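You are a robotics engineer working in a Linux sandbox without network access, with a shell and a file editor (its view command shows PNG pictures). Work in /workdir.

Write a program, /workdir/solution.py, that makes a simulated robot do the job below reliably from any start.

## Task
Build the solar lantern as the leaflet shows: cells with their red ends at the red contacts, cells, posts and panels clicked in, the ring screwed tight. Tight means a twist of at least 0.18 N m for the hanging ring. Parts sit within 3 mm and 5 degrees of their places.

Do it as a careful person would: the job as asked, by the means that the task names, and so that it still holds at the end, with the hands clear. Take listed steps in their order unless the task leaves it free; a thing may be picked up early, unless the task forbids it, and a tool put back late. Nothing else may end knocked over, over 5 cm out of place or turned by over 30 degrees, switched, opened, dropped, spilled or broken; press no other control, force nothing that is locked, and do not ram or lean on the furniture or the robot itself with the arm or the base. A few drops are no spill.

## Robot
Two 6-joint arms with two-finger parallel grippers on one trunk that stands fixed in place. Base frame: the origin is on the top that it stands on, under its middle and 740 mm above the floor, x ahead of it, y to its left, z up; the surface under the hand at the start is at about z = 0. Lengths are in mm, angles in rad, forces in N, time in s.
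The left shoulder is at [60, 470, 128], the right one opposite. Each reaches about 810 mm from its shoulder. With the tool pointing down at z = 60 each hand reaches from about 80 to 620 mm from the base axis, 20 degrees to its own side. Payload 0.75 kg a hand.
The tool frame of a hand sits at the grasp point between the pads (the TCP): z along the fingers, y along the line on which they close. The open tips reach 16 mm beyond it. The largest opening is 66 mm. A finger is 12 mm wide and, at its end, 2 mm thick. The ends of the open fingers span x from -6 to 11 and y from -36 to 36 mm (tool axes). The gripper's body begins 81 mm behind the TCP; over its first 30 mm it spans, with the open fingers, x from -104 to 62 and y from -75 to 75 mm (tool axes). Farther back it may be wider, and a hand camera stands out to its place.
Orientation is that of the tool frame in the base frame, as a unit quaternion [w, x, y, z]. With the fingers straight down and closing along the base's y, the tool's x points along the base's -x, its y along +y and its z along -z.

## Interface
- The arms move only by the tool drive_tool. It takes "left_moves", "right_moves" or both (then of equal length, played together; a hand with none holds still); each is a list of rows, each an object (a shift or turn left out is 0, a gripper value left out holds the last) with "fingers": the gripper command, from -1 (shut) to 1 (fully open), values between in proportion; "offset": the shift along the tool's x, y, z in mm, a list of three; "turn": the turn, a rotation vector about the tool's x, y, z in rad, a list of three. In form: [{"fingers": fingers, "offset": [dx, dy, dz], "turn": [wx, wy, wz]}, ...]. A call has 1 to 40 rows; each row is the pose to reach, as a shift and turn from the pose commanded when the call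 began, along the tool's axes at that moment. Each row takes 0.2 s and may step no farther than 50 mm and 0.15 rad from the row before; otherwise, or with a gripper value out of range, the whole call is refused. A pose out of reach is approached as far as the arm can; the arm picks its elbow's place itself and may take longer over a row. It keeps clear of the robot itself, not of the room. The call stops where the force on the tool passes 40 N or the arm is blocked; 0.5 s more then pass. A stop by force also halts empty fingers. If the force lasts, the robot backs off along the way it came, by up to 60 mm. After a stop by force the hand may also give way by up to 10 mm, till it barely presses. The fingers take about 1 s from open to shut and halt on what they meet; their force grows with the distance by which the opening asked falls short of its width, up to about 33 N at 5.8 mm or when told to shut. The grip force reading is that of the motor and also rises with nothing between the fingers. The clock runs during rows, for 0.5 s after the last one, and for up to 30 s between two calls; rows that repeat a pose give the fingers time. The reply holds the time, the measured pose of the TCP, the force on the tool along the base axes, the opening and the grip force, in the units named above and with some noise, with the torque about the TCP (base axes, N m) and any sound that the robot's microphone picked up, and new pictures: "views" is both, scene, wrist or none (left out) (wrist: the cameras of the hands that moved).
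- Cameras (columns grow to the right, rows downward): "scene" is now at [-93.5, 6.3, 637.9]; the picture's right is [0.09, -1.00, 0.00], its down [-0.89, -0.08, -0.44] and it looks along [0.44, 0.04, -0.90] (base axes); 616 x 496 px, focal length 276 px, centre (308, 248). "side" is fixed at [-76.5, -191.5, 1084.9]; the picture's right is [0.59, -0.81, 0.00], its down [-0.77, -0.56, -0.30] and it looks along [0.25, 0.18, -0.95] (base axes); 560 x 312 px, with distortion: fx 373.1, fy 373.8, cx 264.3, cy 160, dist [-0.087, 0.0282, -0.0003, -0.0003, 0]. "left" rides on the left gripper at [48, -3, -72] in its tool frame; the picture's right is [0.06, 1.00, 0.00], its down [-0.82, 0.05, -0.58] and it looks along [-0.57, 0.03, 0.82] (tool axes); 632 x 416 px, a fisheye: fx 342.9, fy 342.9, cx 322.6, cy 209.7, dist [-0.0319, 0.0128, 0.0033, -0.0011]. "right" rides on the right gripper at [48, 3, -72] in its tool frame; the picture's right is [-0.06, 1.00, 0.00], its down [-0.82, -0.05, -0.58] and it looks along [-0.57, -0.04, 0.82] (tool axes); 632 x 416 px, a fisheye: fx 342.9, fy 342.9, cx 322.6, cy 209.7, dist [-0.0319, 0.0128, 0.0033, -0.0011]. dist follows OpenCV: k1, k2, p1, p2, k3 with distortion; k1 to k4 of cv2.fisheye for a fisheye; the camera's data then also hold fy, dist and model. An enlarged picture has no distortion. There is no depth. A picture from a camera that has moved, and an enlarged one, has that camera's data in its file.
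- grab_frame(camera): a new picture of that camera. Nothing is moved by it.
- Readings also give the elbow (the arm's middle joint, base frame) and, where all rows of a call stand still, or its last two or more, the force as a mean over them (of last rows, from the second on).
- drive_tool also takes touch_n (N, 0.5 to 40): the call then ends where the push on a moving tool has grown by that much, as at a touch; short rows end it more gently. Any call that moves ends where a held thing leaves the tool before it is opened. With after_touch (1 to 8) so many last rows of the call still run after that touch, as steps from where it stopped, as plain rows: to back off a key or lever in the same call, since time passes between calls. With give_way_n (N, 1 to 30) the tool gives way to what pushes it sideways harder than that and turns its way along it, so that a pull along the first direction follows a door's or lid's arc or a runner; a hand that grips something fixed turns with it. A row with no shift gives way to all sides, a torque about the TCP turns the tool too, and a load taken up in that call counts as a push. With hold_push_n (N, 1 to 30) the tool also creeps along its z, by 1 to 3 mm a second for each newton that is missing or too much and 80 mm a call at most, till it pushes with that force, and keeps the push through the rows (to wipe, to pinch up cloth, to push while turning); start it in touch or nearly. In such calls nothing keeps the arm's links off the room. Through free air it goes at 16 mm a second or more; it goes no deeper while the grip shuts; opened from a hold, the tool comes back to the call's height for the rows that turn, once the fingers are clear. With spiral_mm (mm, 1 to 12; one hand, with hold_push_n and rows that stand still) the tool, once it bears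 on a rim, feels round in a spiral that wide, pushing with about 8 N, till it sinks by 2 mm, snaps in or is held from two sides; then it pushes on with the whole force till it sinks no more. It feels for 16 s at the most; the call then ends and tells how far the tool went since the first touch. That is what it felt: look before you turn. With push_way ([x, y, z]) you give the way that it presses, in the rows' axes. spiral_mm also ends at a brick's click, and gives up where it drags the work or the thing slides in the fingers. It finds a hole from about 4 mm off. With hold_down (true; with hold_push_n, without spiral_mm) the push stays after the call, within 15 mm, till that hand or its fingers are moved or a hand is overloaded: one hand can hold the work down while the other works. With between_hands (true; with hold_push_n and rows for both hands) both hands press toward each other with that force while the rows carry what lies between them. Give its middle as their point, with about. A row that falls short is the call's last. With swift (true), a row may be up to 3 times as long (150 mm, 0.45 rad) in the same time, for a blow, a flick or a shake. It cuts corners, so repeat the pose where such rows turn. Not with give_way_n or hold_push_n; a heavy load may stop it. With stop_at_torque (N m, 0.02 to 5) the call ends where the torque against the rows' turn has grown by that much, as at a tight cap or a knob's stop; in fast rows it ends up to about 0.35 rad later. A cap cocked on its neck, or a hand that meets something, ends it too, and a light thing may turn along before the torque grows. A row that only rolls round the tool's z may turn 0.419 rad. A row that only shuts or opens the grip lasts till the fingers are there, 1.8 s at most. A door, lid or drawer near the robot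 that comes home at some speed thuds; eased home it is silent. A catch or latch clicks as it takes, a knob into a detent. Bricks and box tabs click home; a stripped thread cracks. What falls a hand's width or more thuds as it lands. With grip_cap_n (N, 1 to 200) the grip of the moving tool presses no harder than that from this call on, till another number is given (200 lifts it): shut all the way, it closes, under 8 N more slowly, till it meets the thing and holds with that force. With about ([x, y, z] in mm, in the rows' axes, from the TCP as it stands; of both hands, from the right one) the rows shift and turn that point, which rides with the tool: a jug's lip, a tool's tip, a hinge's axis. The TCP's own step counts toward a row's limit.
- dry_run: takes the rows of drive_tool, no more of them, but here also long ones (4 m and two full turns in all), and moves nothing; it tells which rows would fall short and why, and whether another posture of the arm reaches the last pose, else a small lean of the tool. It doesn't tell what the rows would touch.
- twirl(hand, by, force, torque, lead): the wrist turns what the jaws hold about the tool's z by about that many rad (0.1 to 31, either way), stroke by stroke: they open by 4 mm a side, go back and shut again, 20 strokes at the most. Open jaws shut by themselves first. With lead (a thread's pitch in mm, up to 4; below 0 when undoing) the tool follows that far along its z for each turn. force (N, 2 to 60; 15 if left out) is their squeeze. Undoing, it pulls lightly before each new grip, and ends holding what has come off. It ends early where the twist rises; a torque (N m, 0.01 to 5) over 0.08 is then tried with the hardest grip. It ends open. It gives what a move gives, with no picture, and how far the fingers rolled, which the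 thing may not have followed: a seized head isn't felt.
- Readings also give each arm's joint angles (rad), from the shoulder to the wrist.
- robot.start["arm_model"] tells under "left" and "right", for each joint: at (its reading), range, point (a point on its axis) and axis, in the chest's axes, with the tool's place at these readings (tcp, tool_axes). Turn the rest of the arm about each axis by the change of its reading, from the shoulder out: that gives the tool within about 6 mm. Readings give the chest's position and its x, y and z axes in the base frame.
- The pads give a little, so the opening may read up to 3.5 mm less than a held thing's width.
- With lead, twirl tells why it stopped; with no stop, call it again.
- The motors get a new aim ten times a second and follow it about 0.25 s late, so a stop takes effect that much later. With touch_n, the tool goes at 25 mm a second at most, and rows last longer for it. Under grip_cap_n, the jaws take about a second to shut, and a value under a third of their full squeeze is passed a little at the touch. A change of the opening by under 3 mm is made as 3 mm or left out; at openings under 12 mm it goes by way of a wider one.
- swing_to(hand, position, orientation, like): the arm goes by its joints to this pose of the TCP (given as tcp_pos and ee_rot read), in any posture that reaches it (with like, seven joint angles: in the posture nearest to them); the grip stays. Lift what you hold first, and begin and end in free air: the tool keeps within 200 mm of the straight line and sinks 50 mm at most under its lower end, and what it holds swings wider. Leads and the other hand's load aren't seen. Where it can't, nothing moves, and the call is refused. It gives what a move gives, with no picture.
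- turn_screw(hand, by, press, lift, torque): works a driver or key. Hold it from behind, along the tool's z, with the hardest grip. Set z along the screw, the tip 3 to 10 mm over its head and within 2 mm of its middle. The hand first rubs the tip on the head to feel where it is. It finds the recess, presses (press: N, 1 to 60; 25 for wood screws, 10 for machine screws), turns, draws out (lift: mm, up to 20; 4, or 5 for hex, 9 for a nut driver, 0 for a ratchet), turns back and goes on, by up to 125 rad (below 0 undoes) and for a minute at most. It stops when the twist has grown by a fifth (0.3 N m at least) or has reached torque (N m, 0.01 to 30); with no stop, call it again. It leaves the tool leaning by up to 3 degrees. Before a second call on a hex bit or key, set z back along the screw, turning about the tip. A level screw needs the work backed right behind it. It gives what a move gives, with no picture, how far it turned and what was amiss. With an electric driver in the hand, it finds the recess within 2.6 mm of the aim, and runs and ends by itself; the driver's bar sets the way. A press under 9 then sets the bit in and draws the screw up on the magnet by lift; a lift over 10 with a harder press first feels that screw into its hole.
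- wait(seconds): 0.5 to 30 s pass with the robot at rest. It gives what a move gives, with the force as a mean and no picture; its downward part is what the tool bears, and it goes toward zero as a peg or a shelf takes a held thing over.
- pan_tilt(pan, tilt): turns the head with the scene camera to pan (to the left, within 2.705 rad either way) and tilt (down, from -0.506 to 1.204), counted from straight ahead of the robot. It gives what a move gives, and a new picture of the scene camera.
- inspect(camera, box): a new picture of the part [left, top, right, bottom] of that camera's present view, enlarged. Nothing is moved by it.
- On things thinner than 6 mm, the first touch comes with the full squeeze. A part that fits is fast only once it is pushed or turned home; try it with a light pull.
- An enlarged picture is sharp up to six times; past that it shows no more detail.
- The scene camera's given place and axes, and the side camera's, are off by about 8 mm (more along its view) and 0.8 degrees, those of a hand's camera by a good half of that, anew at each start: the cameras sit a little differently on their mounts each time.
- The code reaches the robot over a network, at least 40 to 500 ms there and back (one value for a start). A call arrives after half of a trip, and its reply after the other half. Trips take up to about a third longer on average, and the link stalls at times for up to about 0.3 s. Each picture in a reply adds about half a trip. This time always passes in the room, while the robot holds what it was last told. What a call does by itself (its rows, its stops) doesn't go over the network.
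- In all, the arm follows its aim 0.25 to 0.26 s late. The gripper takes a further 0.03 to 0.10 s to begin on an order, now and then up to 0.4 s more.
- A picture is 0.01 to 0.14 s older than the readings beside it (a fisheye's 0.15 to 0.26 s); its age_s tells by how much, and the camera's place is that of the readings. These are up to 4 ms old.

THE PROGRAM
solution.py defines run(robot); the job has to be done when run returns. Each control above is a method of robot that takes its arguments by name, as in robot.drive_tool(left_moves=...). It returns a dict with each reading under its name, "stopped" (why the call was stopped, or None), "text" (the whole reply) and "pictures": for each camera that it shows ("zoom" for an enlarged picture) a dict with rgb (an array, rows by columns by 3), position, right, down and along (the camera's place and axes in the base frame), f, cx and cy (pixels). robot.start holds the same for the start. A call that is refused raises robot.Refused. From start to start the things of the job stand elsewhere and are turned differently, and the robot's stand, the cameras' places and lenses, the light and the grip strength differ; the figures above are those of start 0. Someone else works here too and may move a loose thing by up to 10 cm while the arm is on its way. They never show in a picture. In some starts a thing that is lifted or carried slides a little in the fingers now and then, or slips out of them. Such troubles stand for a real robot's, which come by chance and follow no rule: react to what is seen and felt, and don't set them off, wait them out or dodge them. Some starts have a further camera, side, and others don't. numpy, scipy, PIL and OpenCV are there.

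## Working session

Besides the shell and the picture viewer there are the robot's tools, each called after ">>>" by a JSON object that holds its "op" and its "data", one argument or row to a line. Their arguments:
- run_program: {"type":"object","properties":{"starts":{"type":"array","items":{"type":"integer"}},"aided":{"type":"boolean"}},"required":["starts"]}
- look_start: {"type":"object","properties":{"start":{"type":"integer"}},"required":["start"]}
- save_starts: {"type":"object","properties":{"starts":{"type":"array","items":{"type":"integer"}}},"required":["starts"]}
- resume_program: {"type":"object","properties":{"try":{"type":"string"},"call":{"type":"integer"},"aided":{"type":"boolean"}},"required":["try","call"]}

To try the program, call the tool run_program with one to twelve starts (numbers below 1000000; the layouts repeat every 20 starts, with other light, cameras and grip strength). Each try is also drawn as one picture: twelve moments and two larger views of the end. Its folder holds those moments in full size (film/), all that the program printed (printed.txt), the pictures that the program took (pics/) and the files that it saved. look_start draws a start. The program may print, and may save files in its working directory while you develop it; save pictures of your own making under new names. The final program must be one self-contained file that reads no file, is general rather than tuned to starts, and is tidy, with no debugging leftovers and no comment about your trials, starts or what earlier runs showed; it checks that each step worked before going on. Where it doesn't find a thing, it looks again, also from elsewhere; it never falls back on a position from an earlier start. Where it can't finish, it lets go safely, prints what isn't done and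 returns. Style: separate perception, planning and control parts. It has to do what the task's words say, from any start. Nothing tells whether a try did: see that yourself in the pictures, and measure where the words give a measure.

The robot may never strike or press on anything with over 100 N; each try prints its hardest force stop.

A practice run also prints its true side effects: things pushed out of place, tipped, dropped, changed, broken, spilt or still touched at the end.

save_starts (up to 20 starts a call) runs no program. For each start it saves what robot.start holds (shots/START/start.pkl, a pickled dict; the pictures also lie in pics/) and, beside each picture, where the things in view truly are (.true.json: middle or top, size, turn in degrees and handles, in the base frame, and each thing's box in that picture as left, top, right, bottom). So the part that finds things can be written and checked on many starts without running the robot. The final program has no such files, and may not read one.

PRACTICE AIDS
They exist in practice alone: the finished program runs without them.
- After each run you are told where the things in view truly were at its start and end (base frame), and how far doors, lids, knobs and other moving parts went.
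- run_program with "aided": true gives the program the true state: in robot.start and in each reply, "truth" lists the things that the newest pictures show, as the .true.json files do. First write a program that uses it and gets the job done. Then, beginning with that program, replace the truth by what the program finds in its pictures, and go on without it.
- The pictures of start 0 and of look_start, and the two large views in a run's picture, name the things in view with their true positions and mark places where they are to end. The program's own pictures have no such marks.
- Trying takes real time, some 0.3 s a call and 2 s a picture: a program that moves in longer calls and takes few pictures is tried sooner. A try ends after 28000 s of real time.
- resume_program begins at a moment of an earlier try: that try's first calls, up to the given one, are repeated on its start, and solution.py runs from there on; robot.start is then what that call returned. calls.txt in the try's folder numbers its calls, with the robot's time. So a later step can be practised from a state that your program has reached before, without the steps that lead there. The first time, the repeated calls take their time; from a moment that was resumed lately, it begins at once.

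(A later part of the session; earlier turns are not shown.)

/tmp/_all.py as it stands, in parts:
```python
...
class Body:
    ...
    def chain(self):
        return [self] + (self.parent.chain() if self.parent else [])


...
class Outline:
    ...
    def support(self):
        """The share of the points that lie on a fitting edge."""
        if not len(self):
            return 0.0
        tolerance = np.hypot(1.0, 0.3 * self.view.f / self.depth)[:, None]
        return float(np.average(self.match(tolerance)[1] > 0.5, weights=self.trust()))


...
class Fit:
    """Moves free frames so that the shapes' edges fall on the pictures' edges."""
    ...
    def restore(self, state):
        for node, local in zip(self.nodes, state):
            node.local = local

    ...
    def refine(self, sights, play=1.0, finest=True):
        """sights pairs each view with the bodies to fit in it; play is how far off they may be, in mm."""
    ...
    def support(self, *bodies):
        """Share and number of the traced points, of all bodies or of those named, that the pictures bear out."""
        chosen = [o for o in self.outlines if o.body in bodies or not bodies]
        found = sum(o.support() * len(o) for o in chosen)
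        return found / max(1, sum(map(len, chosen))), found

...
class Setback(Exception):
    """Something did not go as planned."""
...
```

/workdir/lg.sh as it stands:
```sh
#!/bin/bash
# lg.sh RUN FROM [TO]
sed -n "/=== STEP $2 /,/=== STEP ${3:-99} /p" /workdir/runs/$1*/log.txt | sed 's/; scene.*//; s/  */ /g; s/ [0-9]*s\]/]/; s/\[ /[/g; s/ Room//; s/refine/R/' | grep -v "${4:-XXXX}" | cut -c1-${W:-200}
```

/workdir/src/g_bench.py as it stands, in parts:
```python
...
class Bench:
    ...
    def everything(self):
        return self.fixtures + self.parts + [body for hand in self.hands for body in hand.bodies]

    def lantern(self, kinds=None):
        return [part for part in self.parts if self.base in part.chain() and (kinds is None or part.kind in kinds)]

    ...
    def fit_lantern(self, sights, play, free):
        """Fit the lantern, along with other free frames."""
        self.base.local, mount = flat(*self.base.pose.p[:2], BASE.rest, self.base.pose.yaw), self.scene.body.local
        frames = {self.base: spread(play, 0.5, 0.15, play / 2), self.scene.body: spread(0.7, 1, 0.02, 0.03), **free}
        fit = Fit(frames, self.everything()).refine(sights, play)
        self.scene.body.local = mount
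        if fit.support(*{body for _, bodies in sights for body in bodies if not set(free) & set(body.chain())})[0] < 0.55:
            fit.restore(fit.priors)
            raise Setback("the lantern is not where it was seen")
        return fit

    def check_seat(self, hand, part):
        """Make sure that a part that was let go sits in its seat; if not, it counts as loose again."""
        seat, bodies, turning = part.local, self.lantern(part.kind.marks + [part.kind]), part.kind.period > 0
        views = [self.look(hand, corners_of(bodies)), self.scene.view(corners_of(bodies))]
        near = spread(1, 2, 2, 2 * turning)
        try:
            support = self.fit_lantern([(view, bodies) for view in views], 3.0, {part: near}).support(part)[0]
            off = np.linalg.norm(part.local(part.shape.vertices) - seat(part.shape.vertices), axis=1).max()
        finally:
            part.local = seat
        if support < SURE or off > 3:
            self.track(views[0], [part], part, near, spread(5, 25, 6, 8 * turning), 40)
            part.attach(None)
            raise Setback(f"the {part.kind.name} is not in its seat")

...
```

```bash
cd /workdir && W=220 ./lg.sh 026_start10 0 2 | head -120
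```

```text
[89] === STEP 0 call 89 real 122 setbacks 0
[89] > install cell (0.0,21.0,14.6 y0.0 l0.0)
[89] > fetch cell (0.0,21.0,14.6 y0.0 l0.0)
[89] > grasp base Grasp
[90] < travel (213.2,52.3,206.0 y81.7 l180.0) miss [-0.52 0.92 0.13][-0.02 -0.06 0.07] F[-3. 9.6 -3.5] w66.0
[91] > locate left base
[93] track base [53] close 0.75/1040 wide 0.75/1043 0.6 -0.0 0.6 |0.4 0.0 0.1
[95] < slide (212.7,51.1,181.6 y81.8 l179.6) miss [-0.61 -0.2 -0.85][0.22 -0.11 0.1 ] F[1.2 -1.4 2.6] w18.5
[96] < slide (212.8,51.2,161.6 y81.8 l179.6) miss [-0.29 -0.21 0.08][0.36 0.01 0.02] F[0.5 -0.6 3.6] w18.5
[98] < slide (212.5,50.8,169.0 y81.7 l179.6) miss [-0.12 0.81 -1.85][0.32 0.12 0.01] F[-0.6 0.6 -8.4] w5.5
[99] < slide (204.7,22.8,170.1 y81.7 l179.6) 6.00 miss [0.31 0.6 -2.26][0.43 0.07 0.23] F[-3.5 11.9 -6.2] w5.5
[99] > set_down left (205.0,25.0,1.0 y-53.3 l0.0)
[100] < slide (204.7,22.8,164.1 y81.7 l179.6) miss [-0.58 0.69 -2.15][0.4 0.19 -0.34] F[3.2 -11.7 0. ] w5.5
[101] < slide (204.7,22.8,158.1 y81.7 l179.6) miss [-0.68 0.69 2.48][-0.06 0.1 -0.16] F[2.6 -10.8 2.7] w5.5
[102] < relax F[0.1 -2.9 -0.2] w5.5
[102] > let_go left None (204.1,25.2,1.0 y-53.5 l0.0)
[104] < slide (203.9,24.0,200.5 y81.5 l179.6) miss [-0.08 -0.84 0.9 ][-0.09 0.09 0. ] F[-3.9 10.2 -3.6] w13.5
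[108] R [54, 55] base 0.77/2364 ; base -1.3 1.8 0.2 |0.2 -0.1 -0.0
[108] > take cell Grasp
[108] > grasp cell Grasp
[109] < travel (57.3,195.2,73.5 y89.4 l158.3) miss [-1.18 0.92 1.45][-0. 0.09 -0.07] F[1.4 -1.2 2.5] w31.5
[110] > locate left cell
[112] track cell [56] close 0.98/343 wide 0.97/340 2.7 -1.1 -0.0 |-0.2 -0.5 0.3
[114] < slide (56.5,202.1,50.6 y89.6 l158.8) miss [0.07 0.63 0.22][0.07 -0.18 -0.17] F[-0.3 -1.6 3.2] w30.4
[115] < slide (56.4,209.3,31.9 y89.6 l158.8) miss [1.31 -0.15 -1.23][0.02 0.11 0.23] F[-0.4 -0.3 3.1] w30.4
[116] < slide (56.4,209.3,31.9 y89.6 l158.8) miss [1.31 1.23 0.11][0.42 0.07 0.22] F[0.9 -2.9 -3.2] w30.4
[117] < slide (56.4,209.3,31.9 y89.6 l158.8) miss [0.44 -0.15 0.26][-0.04 0.01 0.32] F[1.2 -3.3 -4.6] w30.4
[119] < slide (56.5,209.1,57.3 y89.8 l158.8) miss [-0.14 0.35 -0.02][0.06 0.03 -0.04] F[0.2 0.1 -4.4] w16.6
[119] > check_grip left
[121] track cell [57] close 0.98/279 wide 0.98/280 0.2 0.2 0.2 |-0.1 2.1 -0.0
[121] < fetch left 
[121] > insert left (0.0,21.0,14.6 y0.0 l0.0)
[122] < travel (232.9,25.6,50.8 y125.0 l158.9) miss [0.76 -0.3 0.19][-0.12 0.18 -0.01] F[-0.3 -1.7 2.1] w16.6 load(0.7,21.5,37.8 y-0.0 l4.2)
[122] > check_grip left
[124] track cell [58] close 0.90/255 wide 0.91/257 0.5 -0.0 -0.6 |-0.0 -0.6 0.2
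[127] R [59, 60] base 0.73/1621, cell 0.91/289 ; base 0.1 -0.3 0.2 |-0.1 0.0 0.0
[128] < slide (232.9,25.2,43.5 y125.2 l156.9) miss [0.42 0.36 0.63][0.29 -0.09 0.09] F[-5.8 12.4 0.6] w16.6 load(-0.1,21.5,31.3 y0.1 l3.8)
[131] R [61, 62] base 0.73/1662 ; base 0.3 0.4 -0.0 |-0.1 0.1 0.0
[131] ! insert the lantern is not where it was seen
[131] ! install the lantern is not where it was seen
[131] === STEP 0r1 call 131
[131] > recover
[131] > withdraw right
[131] > find_lantern
[132] track base [63] close 0.84/544 wide 0.85/546 -1.1 0.4 0.0 |0.0 0.1 -0.0
[132] === STEP 0 call 132 real 172 setbacks 1
[132] > install cell (0.0,21.0,14.6 y0.0 l0.0)
[132] > insert left (0.0,21.0,14.6 y0.0 l0.0)
[133] < slide (233.4,25.3,54.2 y125.4 l156.8) miss [0.31 -0.73 2.04][-0.36 -0.17 -0.07] F[0.7 0.2 -4.5] w16.6 load(2.0,20.9,43.4 y0.0 l4.0)
[134] < travel (232.5,26.2,50.4 y125.3 l156.9) miss [-1.18 -0.24 0.72][-0.21 0.03 -0.19] F[1. -1.7 1.8] w16.6 load(-0.5,20.0,38.3 y-0.2 l4.1)
[134] > check_grip left
[136] track cell [64] close 0.89/253 wide 0.88/252 0.5 -0.1 -0.6 |0.0 1.2 -0.0
[139] R [65, 66] base 0.71/1593, cell 0.89/266 ; base 1.2 -0.4 -0.0 |-0.1 0.1 0.0
[139] ! insert the lantern is not where it was seen
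[139] ! install the lantern is not where it was seen
[139] === STEP 0r2 call 139
[139] > recover
[139] > withdraw right
[139] > find_lantern
[140] track base [67] close 0.85/547 wide 0.85/549 -0.0 -0.0 0.1 |0.0 0.0 -0.0
[140] === STEP 0 call 140 real 181 setbacks 2
[140] > install cell (0.0,21.0,14.6 y0.0 l0.0)
[140] > insert left (0.0,21.0,14.6 y0.0 l0.0)
[141] < travel (232.0,25.7,49.8 y126.9 l158.4) miss [-0.35 -0.23 0.23][-0.03 0.13 0.14] F[1.1 -0.9 3.1] w16.6 load(-0.1,20.5,37.8 y0.1 l0.1)
[141] > check_grip left
[143] track cell [68] close 0.87/249 wide 0.88/251 0.0 -0.0 0.2 |-0.1 -2.3 0.3
[146] R [69, 70] base 0.70/1574, cell 0.89/252 ; base 1.4 -0.3 0.0 |-0.0 0.1 -0.0
[146] ! insert the lantern is not where it was seen
[146] ! install the lantern is not where it was seen
[146] === STEP 0r3 call 146
[146] > recover
[146] > put_away left
[146] > carry left (90.0,100.0,9.0 y-53.8 l0.0)
[147] < travel (101.1,84.7,30.0 y126.9 l156.1) miss [0.19 -0.03 -0.57][0.33 -0.19 -0.26] F[0.1 -0.7 2.7] w16.6 load(-125.6,-48.8,17.5 y-0.5 l0.4)
[147] > set_down left (90.0,100.0,9.0 y-53.8 l0.0)
[148] < slide (101.1,84.7,23.0 y126.9 l156.1) miss [0.14 -0.76 -0.09][-0.07 0.12 -0.07] F[-0.4 -1.5 1.9] w16.6 load(-125.0,-49.4,10.9 y-0.3 l0.1)
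[149] < slide (101.1,84.7,17.0 y126.9 l156.1) miss [0.14 -0.76 4.09][-0.17 0.07 -0.01] F[-1.2 4.6 8.5] w16.6 load(-125.0,-49.4,9.1 y-0.3 l0.2)
[150] < relax F[0.6 -0.1 -1.2] w16.6 load(-125.0,-49.4,9.2 y-0.3 l0.1)
[150] > let_go left None (90.1,99.2,9.0 y-53.8 l0.0)
[152] < slide (111.1,70.9,57.8 y126.9 l156.2) miss [0.88 -1.04 1.99][-0.34 0.01 -0.04] F[-1. 1.7 -3.7] w20.8
[153] > withdraw left
[155] < slide (119.5,59.5,88.7 y126.9 l156.6) miss [-0.21 0.29 -0.54][-0.02 -0.22 -0.22] F[-3.6 9.9 -1.1] w48.6
[156] < travel (340.0,423.0,240.0 y170.5 l180.0) miss [0.24 -0.85 -1.25][0.03 -0.23 -0.28] F[6.8 -2.4 3.3] w48.6
[156] > withdraw right
[156] > find_lantern
[157] track base [71] close 0.82/603 wide 0.82/605 0.1 -0.0 0.1 |0.0 0.0 0.0
[157] > survey
[160] found 18 of 18 [72, 73, 74] deck(97.4,-208.6,8.0 y-90.3 l0.1); narrow pane(283.5,232.0,7.9 y-89.2 l3.3); solar panel(14.3,-190.0,16.3 y-90.5 l3.6); narrow pane(222.0,232.3,7.9 y-89.0 l2.4); solar panel(13.6,-306.2,
[160] === STEP 0 call 160 real 274 setbacks 3
[160] > install cell (0.0,21.0,14.6 y0.0 l0.0)
[160] > fetch cell (0.0,21.0,14.6 y0.0 l0.0)
[160] > take cell Grasp
[160] > grasp cell Grasp
[162] < travel (61.2,127.0,71.0 y-56.5 l154.9) miss [-0.4 -0.49 0.84][0.03 -0.01 -0.04] F[0.3 -1.4 3.6] w48.6
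[163] > locate left cell
[165] track cell [75] close 0.90/312 wide 0.99/336 WIDE 0.6 1.1 -10.2 |2.3 2.0 0.6
[167] < slide (70.4,118.4,39.1 y-56.7 l156.2) miss [-0.03 0.88 -0.23][-0.1 0.05 0.21] F[1.6 6.6 2. ] w29.6
[168] < slide (76.9,113.6,20.8 y-56.7 l156.2) miss [0.27 0.46 -0.25][0.06 -0.12 0.06] F[-1.8 -2. 4.2] w29.6
[170] < slide (77.6,114.1,45.5 y-56.7 l156.1) miss [-0.57 0.64 -1.5 ][0.05 0.29 0.3 ] F[-0.8 0.6 -5.8] w16.6 load(-127.1,-49.2,31.7 y0.2 l7.2)
[170] > check_grip left
[172] track cell [76] close 0.98/299 wide 0.98/298 -0.5 0.3 1.0 |0.2 1.2 0.5
[172] < fetch left 
[172] > insert left (0.0,21.0,14.6 y0.0 l0.0)
[173] < travel (209.9,54.7,51.0 y-54.6 l157.9) miss [0.9 0.35 0.56][-0.02 -0.11 0.01] F[-0.5 -0.8 3.1] w16.6 load(0.3,22.0,38.2 y0.0 l4.1)
[173] > check_grip left
[175] track cell [77] close 0.96/288 wide 0.96/290 -0.1 0.0 -0.1 |0.5 0.8 -0.1
[178] R [78, 79] base 0.65/1207, cell 0.97/295 ; base -0.5 -0.5 0.1 |0.0 -0.2 -0.0
[179] < slide (209.4,54.8,43.9 y-54.6 l158.5) miss [0.4 0.78 -0.03][0.1 -0.11 0.27] F[-0.4 -2.3 3.4] w16.6 load(-0.4,21.9,30.6 y0.3 l4.1)
[182] R [80, 81] base 0.71/1371 ; base 0.0 0.2 -0.1 |0.1 -0.1 0.1
[184] < trim (209.5,54.8,40.7 y-54.5 l158.5) 2.12 point miss [-0.02 -1.01 3.56] F[1.6 1. -1.5] w16.6 load(0.8,20.4,31.2 y-0.1 l3.8)
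[187] R [82, 83] base 0.70/1348 ; base 0.1 0.0 0.1 |0.1 -0.1 -0.0
[190] < trim (209.6,54.8,40.9 y-54.6 l158.6) 0.40 point miss [0.18 -0.73 3.42] F[0.2 2.1 -1. ] w16.6 load(0.7,20.7,31.0 y0.1 l3.9)
[191] < dip 8.42 F[-0.1 2.6 2. ] w16.6 load(-0.4,21.2,22.4 y-0.1 l4.2)
[192] < slide (209.6,54.8,24.9 y-54.6 l158.6) miss [-0.07 -0.57 3.82][-0.11 0.1 0.19] F[-1.5 3.6 10.5] w16.6 load(0.4,20.6,15.4 y0.2 l3.9)
[195] R [84, 85] base 0.73/1267 ; base 0.1 -0.2 -0.0 |0.1 -0.2 -0.1
[196] < relax F[0.3 1.1 -1.4] w16.6 load(0.5,21.0,15.2 y0.3 l3.8)
[196] < insert (-0.0,21.0,14.6 y0.0 l4.0) 
[196] > fasten left (-0.0,21.0,14.6 y0.0 l4.0)
[196] > press_home left 34 1
[197] CALL drive_tool None ['heard: snap']
```

```bash
cd /workdir && python3 - <<'EOF'
p='src/g_bench.py'; s=open(p).read()
old=s[s.index("        fit = Fit(frames, self.everything()).refine(sights, play)"):s.index("    def check_seat")]
new='''        fit = Fit(frames, self.everything()).refine(sights, play)
        fixed = {body for _, bodies in sights for body in bodies if not set(free) & set(body.chain())}
        supports = {body: fit.support(body)[0] for body in self.lantern()}
        if fit.support(*fixed)[0] < 0.5:
            fit.restore(fit.priors)
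            raise Setback("the lantern is not where it was seen")
        self.scene.body.local = mount
        return supports

'''
s=s.replace(old,new)
s=s.replace('{part: near}).support(part)[0]','{part: near})[part]')
s=s.replace('"""Fit the lantern, along with other free frames."""','"""Fit the lantern, along with other free frames. Returns how well the pictures bear out each of its parts."""')
open(p,'w').write(s)
EOF
W=200 ./lg.sh 026_start17 1 9 'slide\|travel' | head -150
```

```text
[230] === STEP 1 call 230 real 354 setbacks 0
[230] > install cell (0.0,-21.0,14.6 y0.0 l0.0)
[230] > fetch cell (0.0,-21.0,14.6 y0.0 l0.0)
[230] > take cell Grasp
[230] > grasp cell Grasp
[232] > locate left cell
[234] track cell [91] close 0.98/309 wide 0.99/310 -0.1 0.9 0.1 |-0.2 -0.4 0.3
[239] CALL drive_tool stopped in row 8 (left hand): the held thing left the tool; the commanded pose is now the measured one ['stopped in row 8 (left hand): the held thing left the tool; the commanded
[239] ! take the cell slipped out of the fingers
[239] ! fetch the cell slipped out of the fingers
[239] ! install the cell slipped out of the fingers
[239] === STEP 1r1 call 239
[239] > recover
[239] > withdraw left
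[243] > withdraw right
[243] > find_lantern
[244] track base [92] close 0.84/624 wide 0.84/622 -2.6 -1.6 -0.4 |-0.1 -0.0 0.1
[244] > survey
[247] found 17 of 17 [93, 94, 95] deck(107.0,-211.4,7.9 y-89.9 l0.0); solar panel(23.9,-193.3,16.3 y-89.9 l3.6); narrow pane(274.0,234.5,7.9 y-84.9 l3.4); narrow pane(212.7,230.3,7.9 y-85.2 l2.5); sol
[247] === STEP 1 call 247 real 397 setbacks 1
[247] > install cell (0.0,-21.0,14.6 y0.0 l0.0)
[247] > fetch cell (0.0,-21.0,14.6 y0.0 l0.0)
[247] > take cell Grasp
[247] > grasp cell Grasp
[249] > locate left cell
[251] track cell [96] close 0.99/316 wide 0.99/315 -0.0 0.8 -0.1 |-0.1 -0.3 0.3
[258] > check_grip left
[260] track cell [97] close 0.98/292 wide 0.98/289 -0.3 0.2 0.4 |0.8 1.9 0.4
[260] < fetch left 
[260] > insert left (0.0,-21.0,14.6 y0.0 l0.0)
[261] > check_grip left
[263] track cell [98] close 0.99/292 wide 0.99/292 0.2 -0.0 -0.2 |0.6 -0.4 0.5
[266] R [99, 100] base 0.66/1102, cell 0.97/284 ; base 1.0 0.5 0.0 |0.1 0.2 0.1
[270] R [101, 102] base 0.66/1101 ; base 0.1 0.4 0.3 |0.2 0.3 -0.0
[271] < trim (185.9,-1.8,40.6 y94.2 l158.3) 1.61 point miss [0.31 -0.53 3.08] F[1.7 -6. 0.3] w16.6 load(0.5,-20.7,30.7 y-0.3 l0.5)
[274] R [103, 104] base 0.64/1075 ; base -0.0 -0.2 0.3 |0.1 0.4 0.0
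[274] ! insert the lantern is not where it was seen
[274] ! install the lantern is not where it was seen
[274] === STEP 1r2 call 274
[274] > recover
[274] > withdraw right
[274] > find_lantern
[275] track base [105] close 0.76/317 wide 0.77/318 -1.1 -0.6 -0.1 |-0.1 -0.0 -0.1
[275] === STEP 1 call 275 real 440 setbacks 2
[275] > install cell (0.0,-21.0,14.6 y0.0 l0.0)
[275] > insert left (0.0,-21.0,14.6 y0.0 l0.0)
[277] > check_grip left
[279] track cell [106] close 0.99/290 wide 0.98/290 -0.0 0.0 0.0 |0.3 -0.1 0.3
[282] R [107, 108] base 0.68/1164, cell 0.97/281 ; base 1.1 0.3 -0.1 |0.1 0.2 0.0
[286] R [109, 110] base 0.65/1095 ; base -0.1 0.1 0.2 |0.2 0.3 0.1
[294] < trim (185.7,-1.8,40.5 y94.6 l158.2) 1.34 point miss [-0.01 -0.87 4.07] F[1. -2.8 -0.4] w16.6 load(0.8,-21.0,31.7 y0.0 l0.3)
[297] R [111, 112] base 0.66/1130 ; base -0.0 -0.1 0.2 |0.1 0.3 -0.0
[297] < trim (185.6,-1.7,40.6 y94.5 l158.3) 0.00 point miss [-0.01 -0.94 4.14] F[-0.1 -1.9 -0.3] w16.6 load(0.8,-21.0,31.7 y0.1 l0.3)
[298] < dip 9.14 F[-1. 5.7 3.6] w16.6 load(-0.6,-21.2,25.4 y0.0 l0.7)
[299] < dip -5.23 F[3.2 -14.9 -1.6] w16.6 load(0.4,-21.1,31.6 y0.1 l0.3)
[302] R [113, 114] base 0.66/1130 ; base -0.1 0.0 0.1 |0.1 0.2 -0.0
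[304] < trim (185.6,-1.6,40.4 y94.5 l158.3) 0.55 point miss [0.26 -0.9 4.43] F[2.3 -8.4 -0.9] w16.6 load(0.8,-20.7,32.0 y0.1 l0.4)
[305] < dip 9.43 F[-1.8 8.5 2.9] w16.6 load(-0.7,-21.2,25.1 y0.1 l0.7)
[309] R [115, 116] base 0.70/1076 ; base -0.1 0.3 0.4 |0.1 0.3 0.0
[309] ! insert the lantern is not where it was seen
[309] ! install the lantern is not where it was seen
[309] === STEP 1r3 call 309
[309] > recover
[309] > put_away left
[310] > carry left (90.0,100.0,9.0 y-87.0 l4.0)
[311] > set_down left (90.0,100.0,9.0 y-87.0 l4.0)
[312] CALL drive_tool None ['heard: snap']
[314] < relax F[0.7 -4.8 0.8] w16.6 load(-88.0,-112.9,16.8 y-0.1 l3.9)
[314] > let_go left None (88.7,99.7,9.0 y-87.0 l0.0)
[317] > withdraw left
[320] > withdraw right
[320] > find_lantern
[321] track base [117] close 0.06/41 wide 0.67/627 WIDE -89.0 -91.5 1.2 |-0.0 0.4 -1.7
[321] > survey
[324] found 16 of 16 [118, 119, 120] deck(107.0,-211.4,7.9 y-89.9 l0.1); narrow pane(212.7,230.2,7.9 y-85.0 l2.6); narrow pane(274.0,234.7,7.9 y-84.8 l3.4); solar panel(24.0,-309.5,16.3 y-89.8 l3.5); 
[324] === STEP 1 call 324 real 522 setbacks 3
[324] > install cell (0.0,-21.0,14.6 y0.0 l0.0)
[324] > fetch cell (0.0,-21.0,14.6 y0.0 l0.0)
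[324] ! fetch there is no way to take the cell to its seat
[324] ! install there is no way to take the cell to its seat
[324] === STEP 1r4 call 324
[324] > recover
[324] > withdraw left
[324] > withdraw right
[324] > find_lantern
[325] track base [121] close 0.70/682 wide 0.70/682 0.0 -0.3 1.0 |-0.1 0.5 0.2
[325] > survey
[328] found 16 of 16 [122, 123, 124] solar panel(23.8,-193.3,16.3 y-90.0 l2.8); deck(107.0,-211.4,7.9 y-90.0 l0.1); narrow pane(212.7,230.5,7.9 y-84.9 l2.8); narrow pane(274.0,234.7,7.9 y-84.8 l3.4); 
[328] === STEP 1 call 328 real 609 setbacks 4
[328] > install cell (0.0,-21.0,14.6 y0.0 l0.0)
[328] > fetch cell (0.0,-21.0,14.6 y0.0 l0.0)
[328] ! fetch there is no way to take the cell to its seat
[328] ! install there is no way to take the cell to its seat
[328] === STEP 1r5 call 328
[328] > recover
[328] > withdraw left
[328] > withdraw right
[328] > find_lantern
[329] track base [125] close 0.73/712 wide 0.74/721 0.0 -0.3 0.8 |-0.1 0.5 0.2
[329] > survey
[332] found 16 of 16 [126, 127, 128] solar panel(23.9,-193.3,16.4 y-90.0 l3.8); deck(107.0,-211.4,7.9 y-90.0 l0.1); narrow pane(274.1,234.5,7.8 y-84.9 l3.3); narrow pane(212.7,230.2,7.9 y-85.1 l2.6); 
[332] === STEP 1 call 332 real 693 setbacks 5
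[332] > install cell (0.0,-21.0,14.6 y0.0 l0.0)
[332] > fetch cell (0.0,-21.0,14.6 y0.0 l0.0)
[332] ! fetch there is no way to take the cell to its seat
[332] ! install there is no way to take the cell to its seat
[332] === STEP 1r6 call 332
[332] > recover
[332] > withdraw left
[332] > withdraw right
[332] > find_lantern
[333] track base [129] close 0.78/770 wide 0.79/778 -0.1 -0.2 0.6 |-0.1 0.5 0.1
[333] > survey
[336] found 16 of 16 [130, 131, 132] solar panel(23.8,-193.3,16.4 y-90.0 l3.7); deck(107.0,-211.4,7.9 y-90.0 l0.1); narrow pane(212.7,230.2,7.9 y-85.1 l2.5); solar panel(24.0,-309.5,16.3 y-89.8 l3.4);
[336] === STEP 1 call 336 real 773 setbacks 6
[336] > install cell (0.0,-21.0,14.6 y0.0 l0.0)
[336] > fetch cell (0.0,-21.0,14.6 y0.0 l0.0)
[336] ! fetch there is no way to take the cell to its seat
[336] ! install there is no way to take the cell to its seat
[336] === STEP 1r7 call 336
[336] > recover
[336] > withdraw left
[336] > withdraw right
[336] > find_lantern
[337] track base [133] close 0.80/785 wide 0.80/785 -0.0 -0.2 0.5 |-0.1 0.4 0.1
[337] > survey
[340] found 16 of 16 [134, 135, 136] solar panel(23.8,-193.4,16.4 y-89.9 l3.7); deck(107.0,-211.4,7.9 y-90.0 l0.1); narrow pane(212.7,230.2,7.9 y-85.0 l2.6); solar panel(24.0,-309.5,16.3 y-89.8 l3.4);
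[340] === STEP 1 call 340 real 857 setbacks 7
[340] > install cell (0.0,-21.0,14.6 y0.0 l0.0)
[340] > fetch cell (0.0,-21.0,14.6 y0.0 l0.0)
[340] ! fetch there is no way to take the cell to its seat
[340] ! install there is no way to take the cell to its seat
[340] > finish
[340] > put_away left
[340] > withdraw left
[340] > put_away right
[340] > withdraw right
[341] TRUE base (106.0,98.0,0.0 y-88.0 l0.0) lantern base [0. 0.] z0.0 y0 t4; lantern cell [-5. -19.] z7.0 y0 t6; lantern cell [-5. 22.] z8.0 y0 t4
[341] end call 341 real 914
```

```bash
cd /workdir && W=200 ./lg.sh 026_start12 2 9 'withdraw\|recover\|XX' | head -64;  W=200 ./lg.sh 026_start12 2 9 'withdraw\|recover\|XX' | tail -32
```

```text
[240] === STEP 2 call 240 real 333 setbacks 0
[240] > install deck (0.0,0.0,23.0 y0.0 l0.0)
[240] > fetch deck (0.0,0.0,23.0 y0.0 l0.0)
[240] > take deck Grasp
[240] > grasp deck Grasp
[242] < travel (104.5,-181.9,82.6 y90.0 l151.1) miss [-1.29 -3.81 2.97][-0.99 -0.16 -0.3 ] F[0.5 5.5 1.2] w42.6
[243] > locate left deck
[245] track deck [95] close 0.98/648 wide 0.98/649 -1.8 -2.6 1.1 |-0.2 0.0 0.2
[247] < slide (106.9,-195.7,61.8 y90.1 l151.0) miss [-0.22 -0.62 1.52][-0.46 -0.09 -0.12] F[-2.5 15.8 -0.4] w37.6
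[248] < slide (107.0,-205.4,44.3 y90.1 l151.0) miss [0.41 -0.64 1.06][-0.24 0.13 0.19] F[-1. 19.3 -0.5] w37.6
[249] < slide (107.0,-205.4,44.3 y90.1 l151.0) miss [0.37 0.35 1.4 ][0.19 -0.18 0.02] F[-0.2 13.7 -1.9] w37.6
[250] < slide (107.0,-205.4,44.3 y90.1 l151.0) miss [0.43 -1.16 1.48][-0.27 -0.24 -0. ] F[1. -12.4 1.2] w37.6
[252] < slide (107.3,-206.6,70.8 y89.9 l150.8) miss [-0.62 -0.52 1.26][-0.13 0.17 -0.05] F[1.3 -7.3 -3.8] w23.9
[252] > check_grip left
[254] track deck [96] close 0.82/137 wide 0.83/138 -0.1 0.0 -0.2 |0.2 0.2 0.0
[254] < fetch left 
[254] > insert left (0.0,0.0,23.0 y0.0 l0.0)
[255] < travel (205.8,30.6,208.0 y76.2 l150.2) miss [1.02 1.47 -1.25][0.12 -0.28 0.31] F[-2.5 8.4 -4.2] w23.9 load(-1.2,0.4,168.8 y-179.7 l0.3)
[255] > check_grip left
[257] track deck [97] close 0.79/131 wide 0.79/131 -0.1 0.2 0.1 |0.1 0.0 -0.1
[260] R [98, 99] base 0.71/629, deck 0.88/433 ; base 0.1 0.4 -0.1 |0.0 0.3 0.2
[261] < slide (205.8,30.0,200.8 y76.3 l150.8) miss [1.34 -0.22 -1.81][-0.17 -0.15 0.22] F[1.9 -0.7 2.6] w23.9 load(-0.8,1.5,161.2 y-179.8 l0.2)
[262] < slide (205.8,30.0,200.8 y76.3 l150.8) miss [1.06 -0.32 -1.21][-0.06 0.01 0.36] F[-1.9 5.2 -4.4] w23.9 load(-0.6,1.1,161.8 y-179.6 l0.1)
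[263] < slide (205.8,30.0,200.8 y76.3 l150.8) miss [-0.03 -0.63 -0.23][-0.17 -0.09 -0.35] F[0.7 -0.4 -4.3] w23.9 load(-0.0,0.2,162.8 y179.6 l0.2)
[266] R [100, 101] base 0.73/715 ; base -0.1 0.5 -0.0 |0.0 0.3 -0.0
[266] ! insert the lantern is not where it was seen
[266] ! install the lantern is not where it was seen
[266] === STEP 2r1 call 266
[266] > find_lantern
[267] track base [102] close 0.78/466 wide 0.78/469 -0.5 -1.0 -0.1 |0.1 0.3 -0.1
[267] === STEP 2 call 267 real 363 setbacks 1
[267] > install deck (0.0,0.0,23.0 y0.0 l0.0)
[267] > insert left (0.0,0.0,23.0 y0.0 l0.0)
[268] < travel (204.9,30.8,207.8 y76.2 l150.7) miss [0.1 -0.7 -1.21][0.07 0.14 -0.02] F[-2.9 6.4 -4.6] w23.9 load(-0.0,0.4,168.8 y180.0 l0.2)
[268] > check_grip left
[270] track deck [103] close 0.79/131 wide 0.78/129 -0.0 0.1 0.0 |-0.0 0.0 -0.1
[273] R [104, 105] base 0.71/687, deck 0.92/835 ; base 0.3 1.3 0.1 |-0.0 0.4 0.1
[273] ! insert the lantern is not where it was seen
[273] ! install the lantern is not where it was seen
[273] === STEP 2r2 call 273
[273] > find_lantern
[274] track base [106] close 0.82/507 wide 0.82/508 -0.0 -0.0 -0.2 |0.1 0.2 0.0
[274] === STEP 2 call 274 real 373 setbacks 2
[274] > install deck (0.0,0.0,23.0 y0.0 l0.0)
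[274] > insert left (0.0,0.0,23.0 y0.0 l0.0)
[275] < travel (204.9,30.9,207.7 y76.1 l150.7) miss [0. 1.21 -0.74][-0.02 0.08 -0.06] F[-3.1 9.1 -3.7] w23.9 load(-1.7,-0.2,169.3 y179.9 l0.1)
[275] > check_grip left
[277] track deck [107] close 0.80/136 wide 0.79/134 -0.0 0.1 0.0 |0.1 0.0 -0.1
[280] R [108, 109] base 0.74/712, deck 0.92/832 ; base 0.2 1.5 -0.2 |0.1 0.4 0.1
[280] ! insert the lantern is not where it was seen
[280] ! install the lantern is not where it was seen
[280] === STEP 2r3 call 280
[280] > put_away left
[280] > carry left (90.0,-80.0,0.0 y76.2 l0.0)
[281] < travel (90.4,-77.0,46.9 y76.1 l150.5) miss [-1.34 -0.54 0.65][-0.37 -0.25 -0.48] F[1.7 -2.2 2.9] w23.9 load(133.3,-86.6,9.7 y179.5 l0.4)
[281] > set_down left (90.0,-80.0,0.0 y76.2 l0.0)
[282] < slide (90.4,-77.0,39.9 y76.1 l150.5) miss [0.13 -0.7 1.78][-0.38 0.22 0.2 ] F[-1. 3.3 5.9] w23.9 load(133.2,-85.4,3.8 y-179.9 l0.4)
[283] < slide (90.4,-77.0,33.9 y76.1 l150.5) miss [0.22 -1.21 7.78][-0.51 0.13 0.28] F[1.2 5.8 11.6] w23.9 load(133.7,-85.1,3.8 y-179.8 l0.5)
[284] < relax F[0.2 0.9 -0.5] w23.9 load(133.7,-85.0,3.8 y-179.8 l0.6)
[284] > let_go left None (90.2,-81.5,0.0 y76.5 l0.0)
[286] < slide (95.2,-58.7,76.5 y76.4 l149.9) miss [-0.69 -0.48 -0.86][-0.05 0.12 -0.04] F[0.9 -10.8 -1.4] w28.1
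[288] < travel (340.0,423.1,240.0 y170.5 l180.0) miss [0.42 0.58 0.24][0.08 -0.1 -0. ] F[6.1 -2.8 2.9] w50.9
[288] > find_lantern
[289] track base [110] close 0.78/583 wide 0.78/581 -0.0 -0.0 -0.2 |0.1 0.2 0.1
[416] R [154, 155] base 0.72/696 ; base 0.1 -0.1 -0.3 |0.0 0.3 -0.0
[416] < trim (207.8,30.7,196.6 y45.9 l151.2) 0.00 point miss [0.1 0.14 3.58] F[-0.1 -0.4 -4.1] w24.3 load(-1.0,0.9,163.6 y0.0 l0.1)
[417] < dip 8.58 F[0. 0.1 2. ] w24.3 load(-0.1,2.3,156.5 y-0.0 l0.6)
[418] CALL drive_tool stopped in row 11 (left hand): the force on the tool passed its limit at 40 N (the readings are from after the stop); the commanded pose is now the measured one ['stops so far: 1
[418] ! slide the arm was stopped in row 11 (left hand): the force on the tool passed its limit at 40 N (the readings are from after the stop); the commanded pose is now the measured one
[418] ! insert the arm was stopped in row 11 (left hand): the force on the tool passed its limit at 40 N (the readings are from after the stop); the commanded pose is now the measured one
[418] ! install the arm was stopped in row 11 (left hand): the force on the tool passed its limit at 40 N (the readings are from after the stop); the commanded pose is now the measured one
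[418] > finish
[418] > put_away left
[419] CALL swing_to None ['stops so far: 1, the hardest at 40 N']
[420] CALL drive_tool None ['stops so far: 1, the hardest at 40 N']
[420] < slide (178.1,5.8,204.3 y41.0 l146.6) miss [-1.96 0.01 -1.37][0.13 0.01 -0.17] F[-0.3 0.3 -5.6] w23.9 load(34.4,-23.6,166.9 y-2.6 l5.9)
[420] > carry left (90.0,-80.0,0.0 y-106.4 l0.0)
[421] CALL drive_tool None ['stops so far: 1, the hardest at 40 N']
[421] < travel (92.6,-77.4,45.9 y43.2 l151.0) miss [7.77 -1.81 6.31][-1.07 -0.22 0.76] F[1.8 0.2 6.1] w24.7 load(132.8,-77.3,16.3 y-1.9 l1.3)
[421] > set_down left (90.0,-80.0,0.0 y-106.4 l0.0)
[422] CALL drive_tool None ['stops so far: 1, the hardest at 40 N']
[422] < slide (92.6,-77.4,38.9 y43.2 l151.0) miss [0.08 -1.43 2.42][-0.54 -0.21 0.05] F[-0.3 3.2 4.5] w23.9 load(134.0,-85.0,5.4 y-2.6 l0.8)
[423] CALL drive_tool None ['stops so far: 1, the hardest at 40 N']
[423] < slide (92.6,-77.4,32.9 y43.2 l151.0) miss [0.03 -1.92 7.11][-0.9 -0.23 -0.34] F[0.6 0.7 7.9] w23.9 load(134.7,-84.9,4.1 y-3.0 l1.2)
[424] CALL drive_tool None ['stops so far: 1, the hardest at 40 N']
[424] < relax F[-0.3 1.5 -1. ] w23.9 load(134.4,-85.2,4.3 y-3.1 l1.0)
[424] > let_go left None (89.9,-82.1,0.0 y-106.8 l0.0)
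[425] CALL drive_tool None ['stops so far: 1, the hardest at 40 N']
[426] CALL drive_tool None ['stops so far: 1, the hardest at 40 N']
[426] < slide (106.9,-64.9,75.1 y42.3 l150.7) miss [-0.08 -0.48 0.27][0.04 -0.09 0.07] F[1.6 -9.4 -3.1] w28.1
[427] CALL drive_tool None ['stops so far: 1, the hardest at 40 N']
[428] CALL drive_tool None ['stops so far: 1, the hardest at 40 N']
[428] < travel (340.0,423.1,240.0 y170.5 l180.0) miss [0.2 -0.42 -0.6 ][-0.29 0.13 -0.13] F[6.7 -1.4 3.5] w50.9
[428] > put_away right
[429] TRUE base (203.0,27.0,0.0 y-104.0 l0.0) lantern base [0. 0.] z0.0 y0 t0; lantern cell [-0. -20.] z6.0 y0 t4; lantern cell [-0. 23.] z6.0 y0 t3
[429] end call 429 real 625
```

```bash
cd /workdir && W=200 ./lg.sh 026_start0 3 4 'withdraw\|recover\|XX\|travel' | head -120
```

```text
[310] === STEP 3 call 310 real 350 setbacks 0
[310] > install LED column (0.0,0.0,51.0 y0.0 l0.0)
[310] > fetch LED column (0.0,0.0,51.0 y0.0 l0.0)
[310] > take LED column Grasp
[310] > grasp LED column Grasp
[313] > locate right LED column
[315] track LED column [105] close 0.95/574 wide 0.95/571 -0.0 -0.4 0.1 |0.4 -1.0 2.1
[317] < slide (255.2,-327.0,80.6 y89.8 l168.2) miss [0.86 -0.29 0.2 ][-0.28 -0.06 -0.06] F[-0.2 2.3 3.6] w36.7
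[318] < slide (255.2,-331.1,61.0 y89.8 l168.2) miss [0.33 -0.24 0.09][-0.15 0.02 -0.14] F[0.6 1. 3.7] w36.7
[320] < slide (255.2,-331.5,85.8 y89.6 l168.0) miss [0.27 0.02 -0.48][-0.38 0.22 0.06] F[-0.3 -0.7 -5.6] w22.0
[320] > check_grip right
[322] track LED column [106] close 0.90/577 wide 0.90/579 0.2 0.0 -0.4 |-0.1 0.0 -0.3
[322] < fetch right 
[322] > insert right (0.0,0.0,51.0 y0.0 l0.0)
[323] > check_grip right
[325] track LED column [107] close 0.85/548 wide 0.85/548 -0.4 -0.0 0.2 |0.1 0.8 0.2
[328] R [108, 109] deck 0.99/429, base 0.76/353, LED column 0.87/429 ; base -0.3 0.8 -1.2 |-0.0 -0.0 0.0
[329] < slide (199.0,12.9,215.9 y-115.6 l167.0) miss [-1.25 0.59 1.28][0.11 -0.14 0.44] F[4.6 12.5 3.6] w22.0 load(-1.0,-0.9,164.3 y-44.6 l0.2)
[330] < slide (199.0,12.9,215.9 y-115.6 l167.0) miss [0.44 -0.12 -2.03][0.05 0.04 -0.1 ] F[0.3 4.5 3. ] w22.0 load(0.3,0.3,161.0 y-45.1 l0.1)
[331] < slide (199.0,12.9,215.9 y-115.6 l167.0) miss [-0.45 0.28 0.37][0.11 0.03 0.12] F[-3.1 -11.9 -5.9] w22.0 load(-0.4,-0.4,163.4 y-44.9 l0.1)
[334] R [110, 111] deck 0.98/435, base 0.77/356 ; base -0.1 -0.4 -0.2 |-0.0 -0.0 0.0
[344] < trim (198.7,12.8,213.9 y-115.6 l167.0) 0.93 point miss [-0.18 1.23 3.2 ] F[1.8 6.5 2.4] w22.0 load(-1.2,0.2,163.2 y-44.9 l0.2)
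[347] R [112, 113] deck 0.99/429, base 0.78/362 ; base 0.1 -0.0 -0.2 |-0.0 -0.0 -0.0
[357] < trim (198.6,12.7,213.9 y-115.6 l167.0) 0.40 point miss [-0.12 0.93 3.42] F[0. 2.8 1.2] w22.0 load(-0.9,0.2,163.4 y-44.9 l0.3)
[358] < dip 8.42 F[-2. -5.8 -0.4] w22.0 load(-2.2,1.5,157.9 y-44.9 l0.1)
[359] < dip -5.10 F[2.6 8.7 0.4] w22.0 load(-2.3,1.3,165.8 y-44.9 l0.9)
[362] R [114, 115] deck 0.98/429, base 0.77/359 ; base 0.1 0.2 -0.2 |-0.0 -0.0 0.0
[372] < trim (198.8,12.7,213.9 y-115.6 l167.0) 1.84 point miss [-0.47 0.82 6.23] F[-0.1 1. -0.9] w22.0 load(-0.9,-0.2,166.2 y-44.9 l0.6)
[375] R [116, 117] deck 0.98/433, base 0.78/361 ; base 0.2 -0.5 -0.4 |-0.0 -0.0 0.0
[380] < trim (198.4,12.3,213.7 y-115.6 l167.0) 1.29 point miss [-0.28 -0.04 6.67] F[-1.5 -2.8 -2.9] w22.0 load(-0.0,-0.3,166.7 y-44.9 l0.4)
[383] R [118, 119] deck 0.98/434, base 0.78/364 ; base -0.2 0.3 -0.2 |-0.0 -0.0 0.0
[392] < trim (198.7,12.6,213.9 y-115.6 l167.0) 0.73 point miss [-0.58 0.04 7.2 ] F[0.4 0.1 0.1] w22.0 load(-0.2,-0.6,167.2 y-44.9 l0.5)
[393] < dip 12.20 F[1.1 0.8 3.1] w22.0 load(-2.6,1.3,158.8 y-44.9 l0.1)
[394] < dip -4.23 F[2. 5. -1.8] w22.0 load(-0.2,0.2,164.0 y-44.9 l0.1)
[397] R [120, 121] deck 0.98/433, base 0.77/355 ; base -0.2 -0.0 -0.2 |-0.0 0.0 0.0
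[407] < trim (199.4,12.8,213.9 y-115.6 l167.0) 1.76 point miss [0.83 0.87 5.26] F[1. 1.8 -2. ] w22.0 load(-0.3,1.7,165.3 y-44.9 l0.8)
[410] R [122, 123] deck 0.98/426, base 0.77/358 ; base 0.4 0.0 -0.3 |-0.0 -0.0 -0.0
[420] < trim (199.5,12.4,213.8 y-115.6 l167.0) 0.73 point miss [0.4 0.84 6.11] F[0.3 3.1 -0.4] w22.0 load(-0.3,1.4,166.1 y-44.9 l0.8)
[423] R [124, 125] deck 0.98/429, base 0.78/361 ; base 0.0 -0.3 -0.3 |-0.0 -0.0 -0.0
[433] < trim (199.3,12.3,213.8 y-115.6 l167.0) 0.53 point miss [0.51 0.95 6.62] F[0.7 1.4 0.8] w22.0 load(-0.4,1.5,166.6 y-44.9 l1.0)
[434] < dip 11.62 F[-1.2 -4.1 -0.3] w22.0 load(-2.6,2.9,158.9 y-44.9 l0.5)
[435] < dip -4.13 F[2.6 8.3 0.6] w22.0 load(-2.0,2.8,166.3 y-44.9 l1.2)
[435] ! insert the LED column doesn't enter
[435] ! install the LED column doesn't enter
[435] === STEP 3r1 call 435
[435] > find_lantern
[436] track deck [126] close 0.87/436 wide 0.87/436 -0.4 0.7 -0.1 |0.1 -0.0 0.0
[436] === STEP 3 call 436 real 446 setbacks 1
[436] > install LED column (0.0,0.0,51.0 y0.0 l0.0)
[436] > insert right (0.0,0.0,51.0 y0.0 l0.0)
[437] > check_grip right
[439] track LED column [127] close 0.86/550 wide 0.85/546 0.1 -0.0 -0.2 |0.1 -0.1 0.3
[442] R [128, 129] deck 0.99/429, base 0.78/366, LED column 0.85/413 ; base -0.2 0.0 -1.1 |-0.1 -0.0 -0.0
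[443] < slide (199.0,13.1,216.1 y-115.5 l166.9) miss [-0.28 -0.28 0.1 ][-0.01 0.05 -0.04] F[-0.9 -0.3 2.7] w22.0 load(0.2,-0.6,163.1 y-45.0 l0.1)
[446] R [130, 131] deck 0.98/435, base 0.78/365 ; base 0.4 -0.1 -0.3 |-0.0 0.0 0.0
[451] < trim (198.2,12.7,213.9 y-115.5 l166.9) 1.32 point miss [0.38 0.23 0.68] F[-0.6 -1.7 -2.3] w22.0 load(-0.4,-0.4,160.7 y-45.0 l0.1)
[454] R [132, 133] deck 0.99/437, base 0.77/357 ; base 0.1 -0.3 -0.3 |-0.0 0.0 -0.0
[464] < trim (197.9,12.5,213.9 y-115.5 l166.9) 0.88 point miss [0.46 0.69 1.69] F[1.6 3.1 -1.7] w22.0 load(-0.8,-0.2,161.7 y-45.0 l0.2)
[467] R [134, 135] deck 0.98/436, base 0.77/359 ; base 0.0 -0.2 -0.3 |-0.0 -0.0 -0.0
[477] < trim (197.7,12.4,213.9 y-115.5 l166.9) 0.75 point miss [0.68 0.52 2.41] F[0.3 3.1 0.2] w22.0 load(-0.5,0.0,162.4 y-45.0 l0.2)
[478] < dip 7.41 F[-1.8 -5.6 -2. ] w22.0 load(-1.7,0.8,156.9 y-45.0 l0.1)
[479] < slide (198.5,12.4,101.9 y-115.5 l166.9) miss [0.65 0.91 3.68][0.83 -0.26 0.04] F[2.1 3.9 3.2] w22.0 load(-1.3,1.4,51.7 y-45.0 l0.9)
[482] R [136, 137] deck 0.95/674, base 0.82/333 ; base -0.3 0.7 -0.1 |0.1 0.1 0.0
[483] < relax F[1.7 4.9 1.2] w22.0 load(-1.1,0.8,50.8 y-45.0 l0.7)
[483] < insert (0.0,-0.0,51.0 y-45.0 l0.0) 
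[483] > fasten right (0.0,-0.0,51.0 y-45.0 l0.0)
[483] > let_go right base (0.0,-0.0,51.0 y-45.0 l0.0)
[485] < slide (195.0,4.7,143.7 y-115.5 l165.9) miss [-1.85 -0.16 0.87][0.24 -0.01 0.13] F[1.2 1.8 -3.5] w27.0
[486] > check_seat right LED column
[489] R [138, 139] deck 0.94/729, base 0.54/315, LED column 0.82/289 ; base 0.2 -0.2 -0.1 |0.1 0.0 -0.0
[489] track LED column [140] close 0.82/274 wide 0.85/263 0.1 -0.0 -1.3 |0.1 -2.8 -0.2
[489] ! check_seat the LED column is not in its seat
[489] ! install the LED column is not in its seat
[489] === STEP 3r2 call 489
[490] > find_lantern
[491] track deck [141] close 0.86/418 wide 0.86/418 -0.0 -0.1 -0.1 |0.1 -0.1 -0.0
[491] > survey
[494] found 14 of 14 [142, 143, 144] solar panel(21.8,-192.7,16.3 y-90.2 l3.5); narrow pane(279.6,223.5,7.9 y-88.6 l3.0); narrow pane(218.0,222.9,7.9 y-88.6 l2.2); solar panel(21.6,-308.8,16.3 y-89.9 
[494] === STEP 3 call 494 real 510 setbacks 2
[494] > install LED column (0.0,0.0,51.0 y0.0 l0.0)
[494] > fetch LED column (0.0,0.0,51.0 y0.0 l0.0)
[494] > take LED column Grasp
[494] > grasp LED column Grasp
[496] > locate left LED column
[498] track LED column [145] close 0.93/531 wide 0.92/530 0.1 -0.3 1.1 |-1.7 -2.1 -0.1
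[500] < slide (198.0,19.6,124.3 y109.4 l168.0) miss [0.26 -0.87 0.27][-0.24 0.1 0.03] F[-2.3 8.9 -1.7] w37.1
[501] < slide (199.4,15.6,104.7 y109.4 l168.0) miss [-0.52 -0.32 0.69][-0.2 -0.26 0.24] F[0.1 -1.1 2.8] w37.1
[503] < slide (198.3,15.9,129.8 y109.4 l167.7) miss [0.33 0.49 -1.63][-0.13 -0.17 0.01] F[-0.1 -1.3 -6.4] w22.6 load(-0.9,0.2,73.5 y179.6 l0.2)
[504] < slide (198.6,16.4,218.1 y109.3 l167.5) miss [0.44 0.38 0.16][-0.2 -0.11 0.23] F[0.6 0.9 -5.4] w22.6 load(-0.8,1.1,163.7 y179.8 l0.4)
[504] > check_grip left
[506] track LED column [146] close 0.87/546 wide 0.88/559 -1.2 0.1 -0.7 |-0.1 -0.1 -0.4
[506] < fetch left 
[506] > insert left (0.0,0.0,51.0 y0.0 l0.0)
[507] > check_grip left
[509] track LED column [147] close 0.88/547 wide 0.88/547 0.0 0.0 -0.0 |-0.0 0.0 -0.0
[512] R [148, 149] deck 0.99/526, base 0.75/350, LED column 0.88/452 ; base 0.4 0.1 -0.6 |-0.1 -0.0 -0.1
[513] < slide (199.1,16.1,216.3 y109.6 l167.7) miss [-0.69 0.1 -0.42][0.08 -0.03 -0.01] F[2.8 -10.9 2.7] w22.6 load(-0.3,-0.8,162.6 y180.0 l0.1)
[516] R [150, 151] deck 0.99/539, base 0.77/362 ; base -0.7 0.0 -0.4 |-0.1 -0.0 0.0
[519] < trim (198.9,17.5,213.5 y109.6 l167.7) 0.87 point miss [-0.32 -0.14 2.56] F[-1.4 2.6 -2.6] w22.6 load(-0.6,-0.2,162.6 y179.9 l0.4)
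[522] R [152, 153] deck 0.99/540, base 0.77/364 ; base 0.0 0.2 -0.4 |-0.1 -0.1 -0.0
[532] < trim (199.0,17.6,213.5 y109.6 l167.7) 0.94 point miss [-0.3 -0.51 3.57] F[-0.6 0.8 -1.4] w22.6 load(-0.3,-0.3,163.6 y180.0 l0.1)
[535] R [154, 155] deck 0.99/537, base 0.77/359 ; base 0.4 -0.3 -0.1 |-0.1 -0.1 -0.0
[538] < trim (198.9,17.1,213.7 y109.6 l167.7) 0.10 point miss [-0.15 -0.15 3.47] F[1.2 -0.7 0.1] w22.6 load(-0.5,-0.1,163.5 y180.0 l0.1)
[539] < dip 8.47 F[-1.3 6.3 -2.9] w22.6 load(-0.1,0.2,154.2 y180.0 l1.2)
[540] < slide (198.9,16.3,101.7 y109.6 l167.7) miss [0.4 -1.01 3.09][-0.08 -0.17 -0.07] F[1.6 -3.5 9.6] w22.5 load(1.2,0.2,51.1 y179.9 l0.2)
[543] R [156, 157] deck 0.96/648, base 0.83/334 ; base 0.5 -0.5 0.2 |-0.1 0.1 0.0
[544] < relax F[-0.8 2.1 -1.7] w22.5 load(0.6,0.7,50.8 y179.9 l0.4)
[544] < insert (-0.0,-0.0,51.0 y180.0 l0.0) 
[544] > fasten left (-0.0,-0.0,51.0 y180.0 l0.0)
[544] > let_go left base (-0.0,-0.0,51.0 y180.0 l0.0)
[546] < slide (196.4,23.9,143.9 y109.5 l167.6) miss [0.29 0.04 0.64][-0.19 0.04 0.09] F[0.5 0.7 -4.3] w27.6
[547] > check_seat left LED column
[550] R [158, 159] deck 0.92/683, base 0.83/389, LED column 0.89/417 ; base -0.3 0.1 -0.2 |-0.1 0.1 -0.0
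[550] > secure LED column
[550] clicks 2
[550] TRUE base (198.0,15.0,0.0 y-70.0 l0.0) led column [-1. 1.] z52.0 y136 t0
[550] === STEP 4 call 550 real 562 setbacks 0
```

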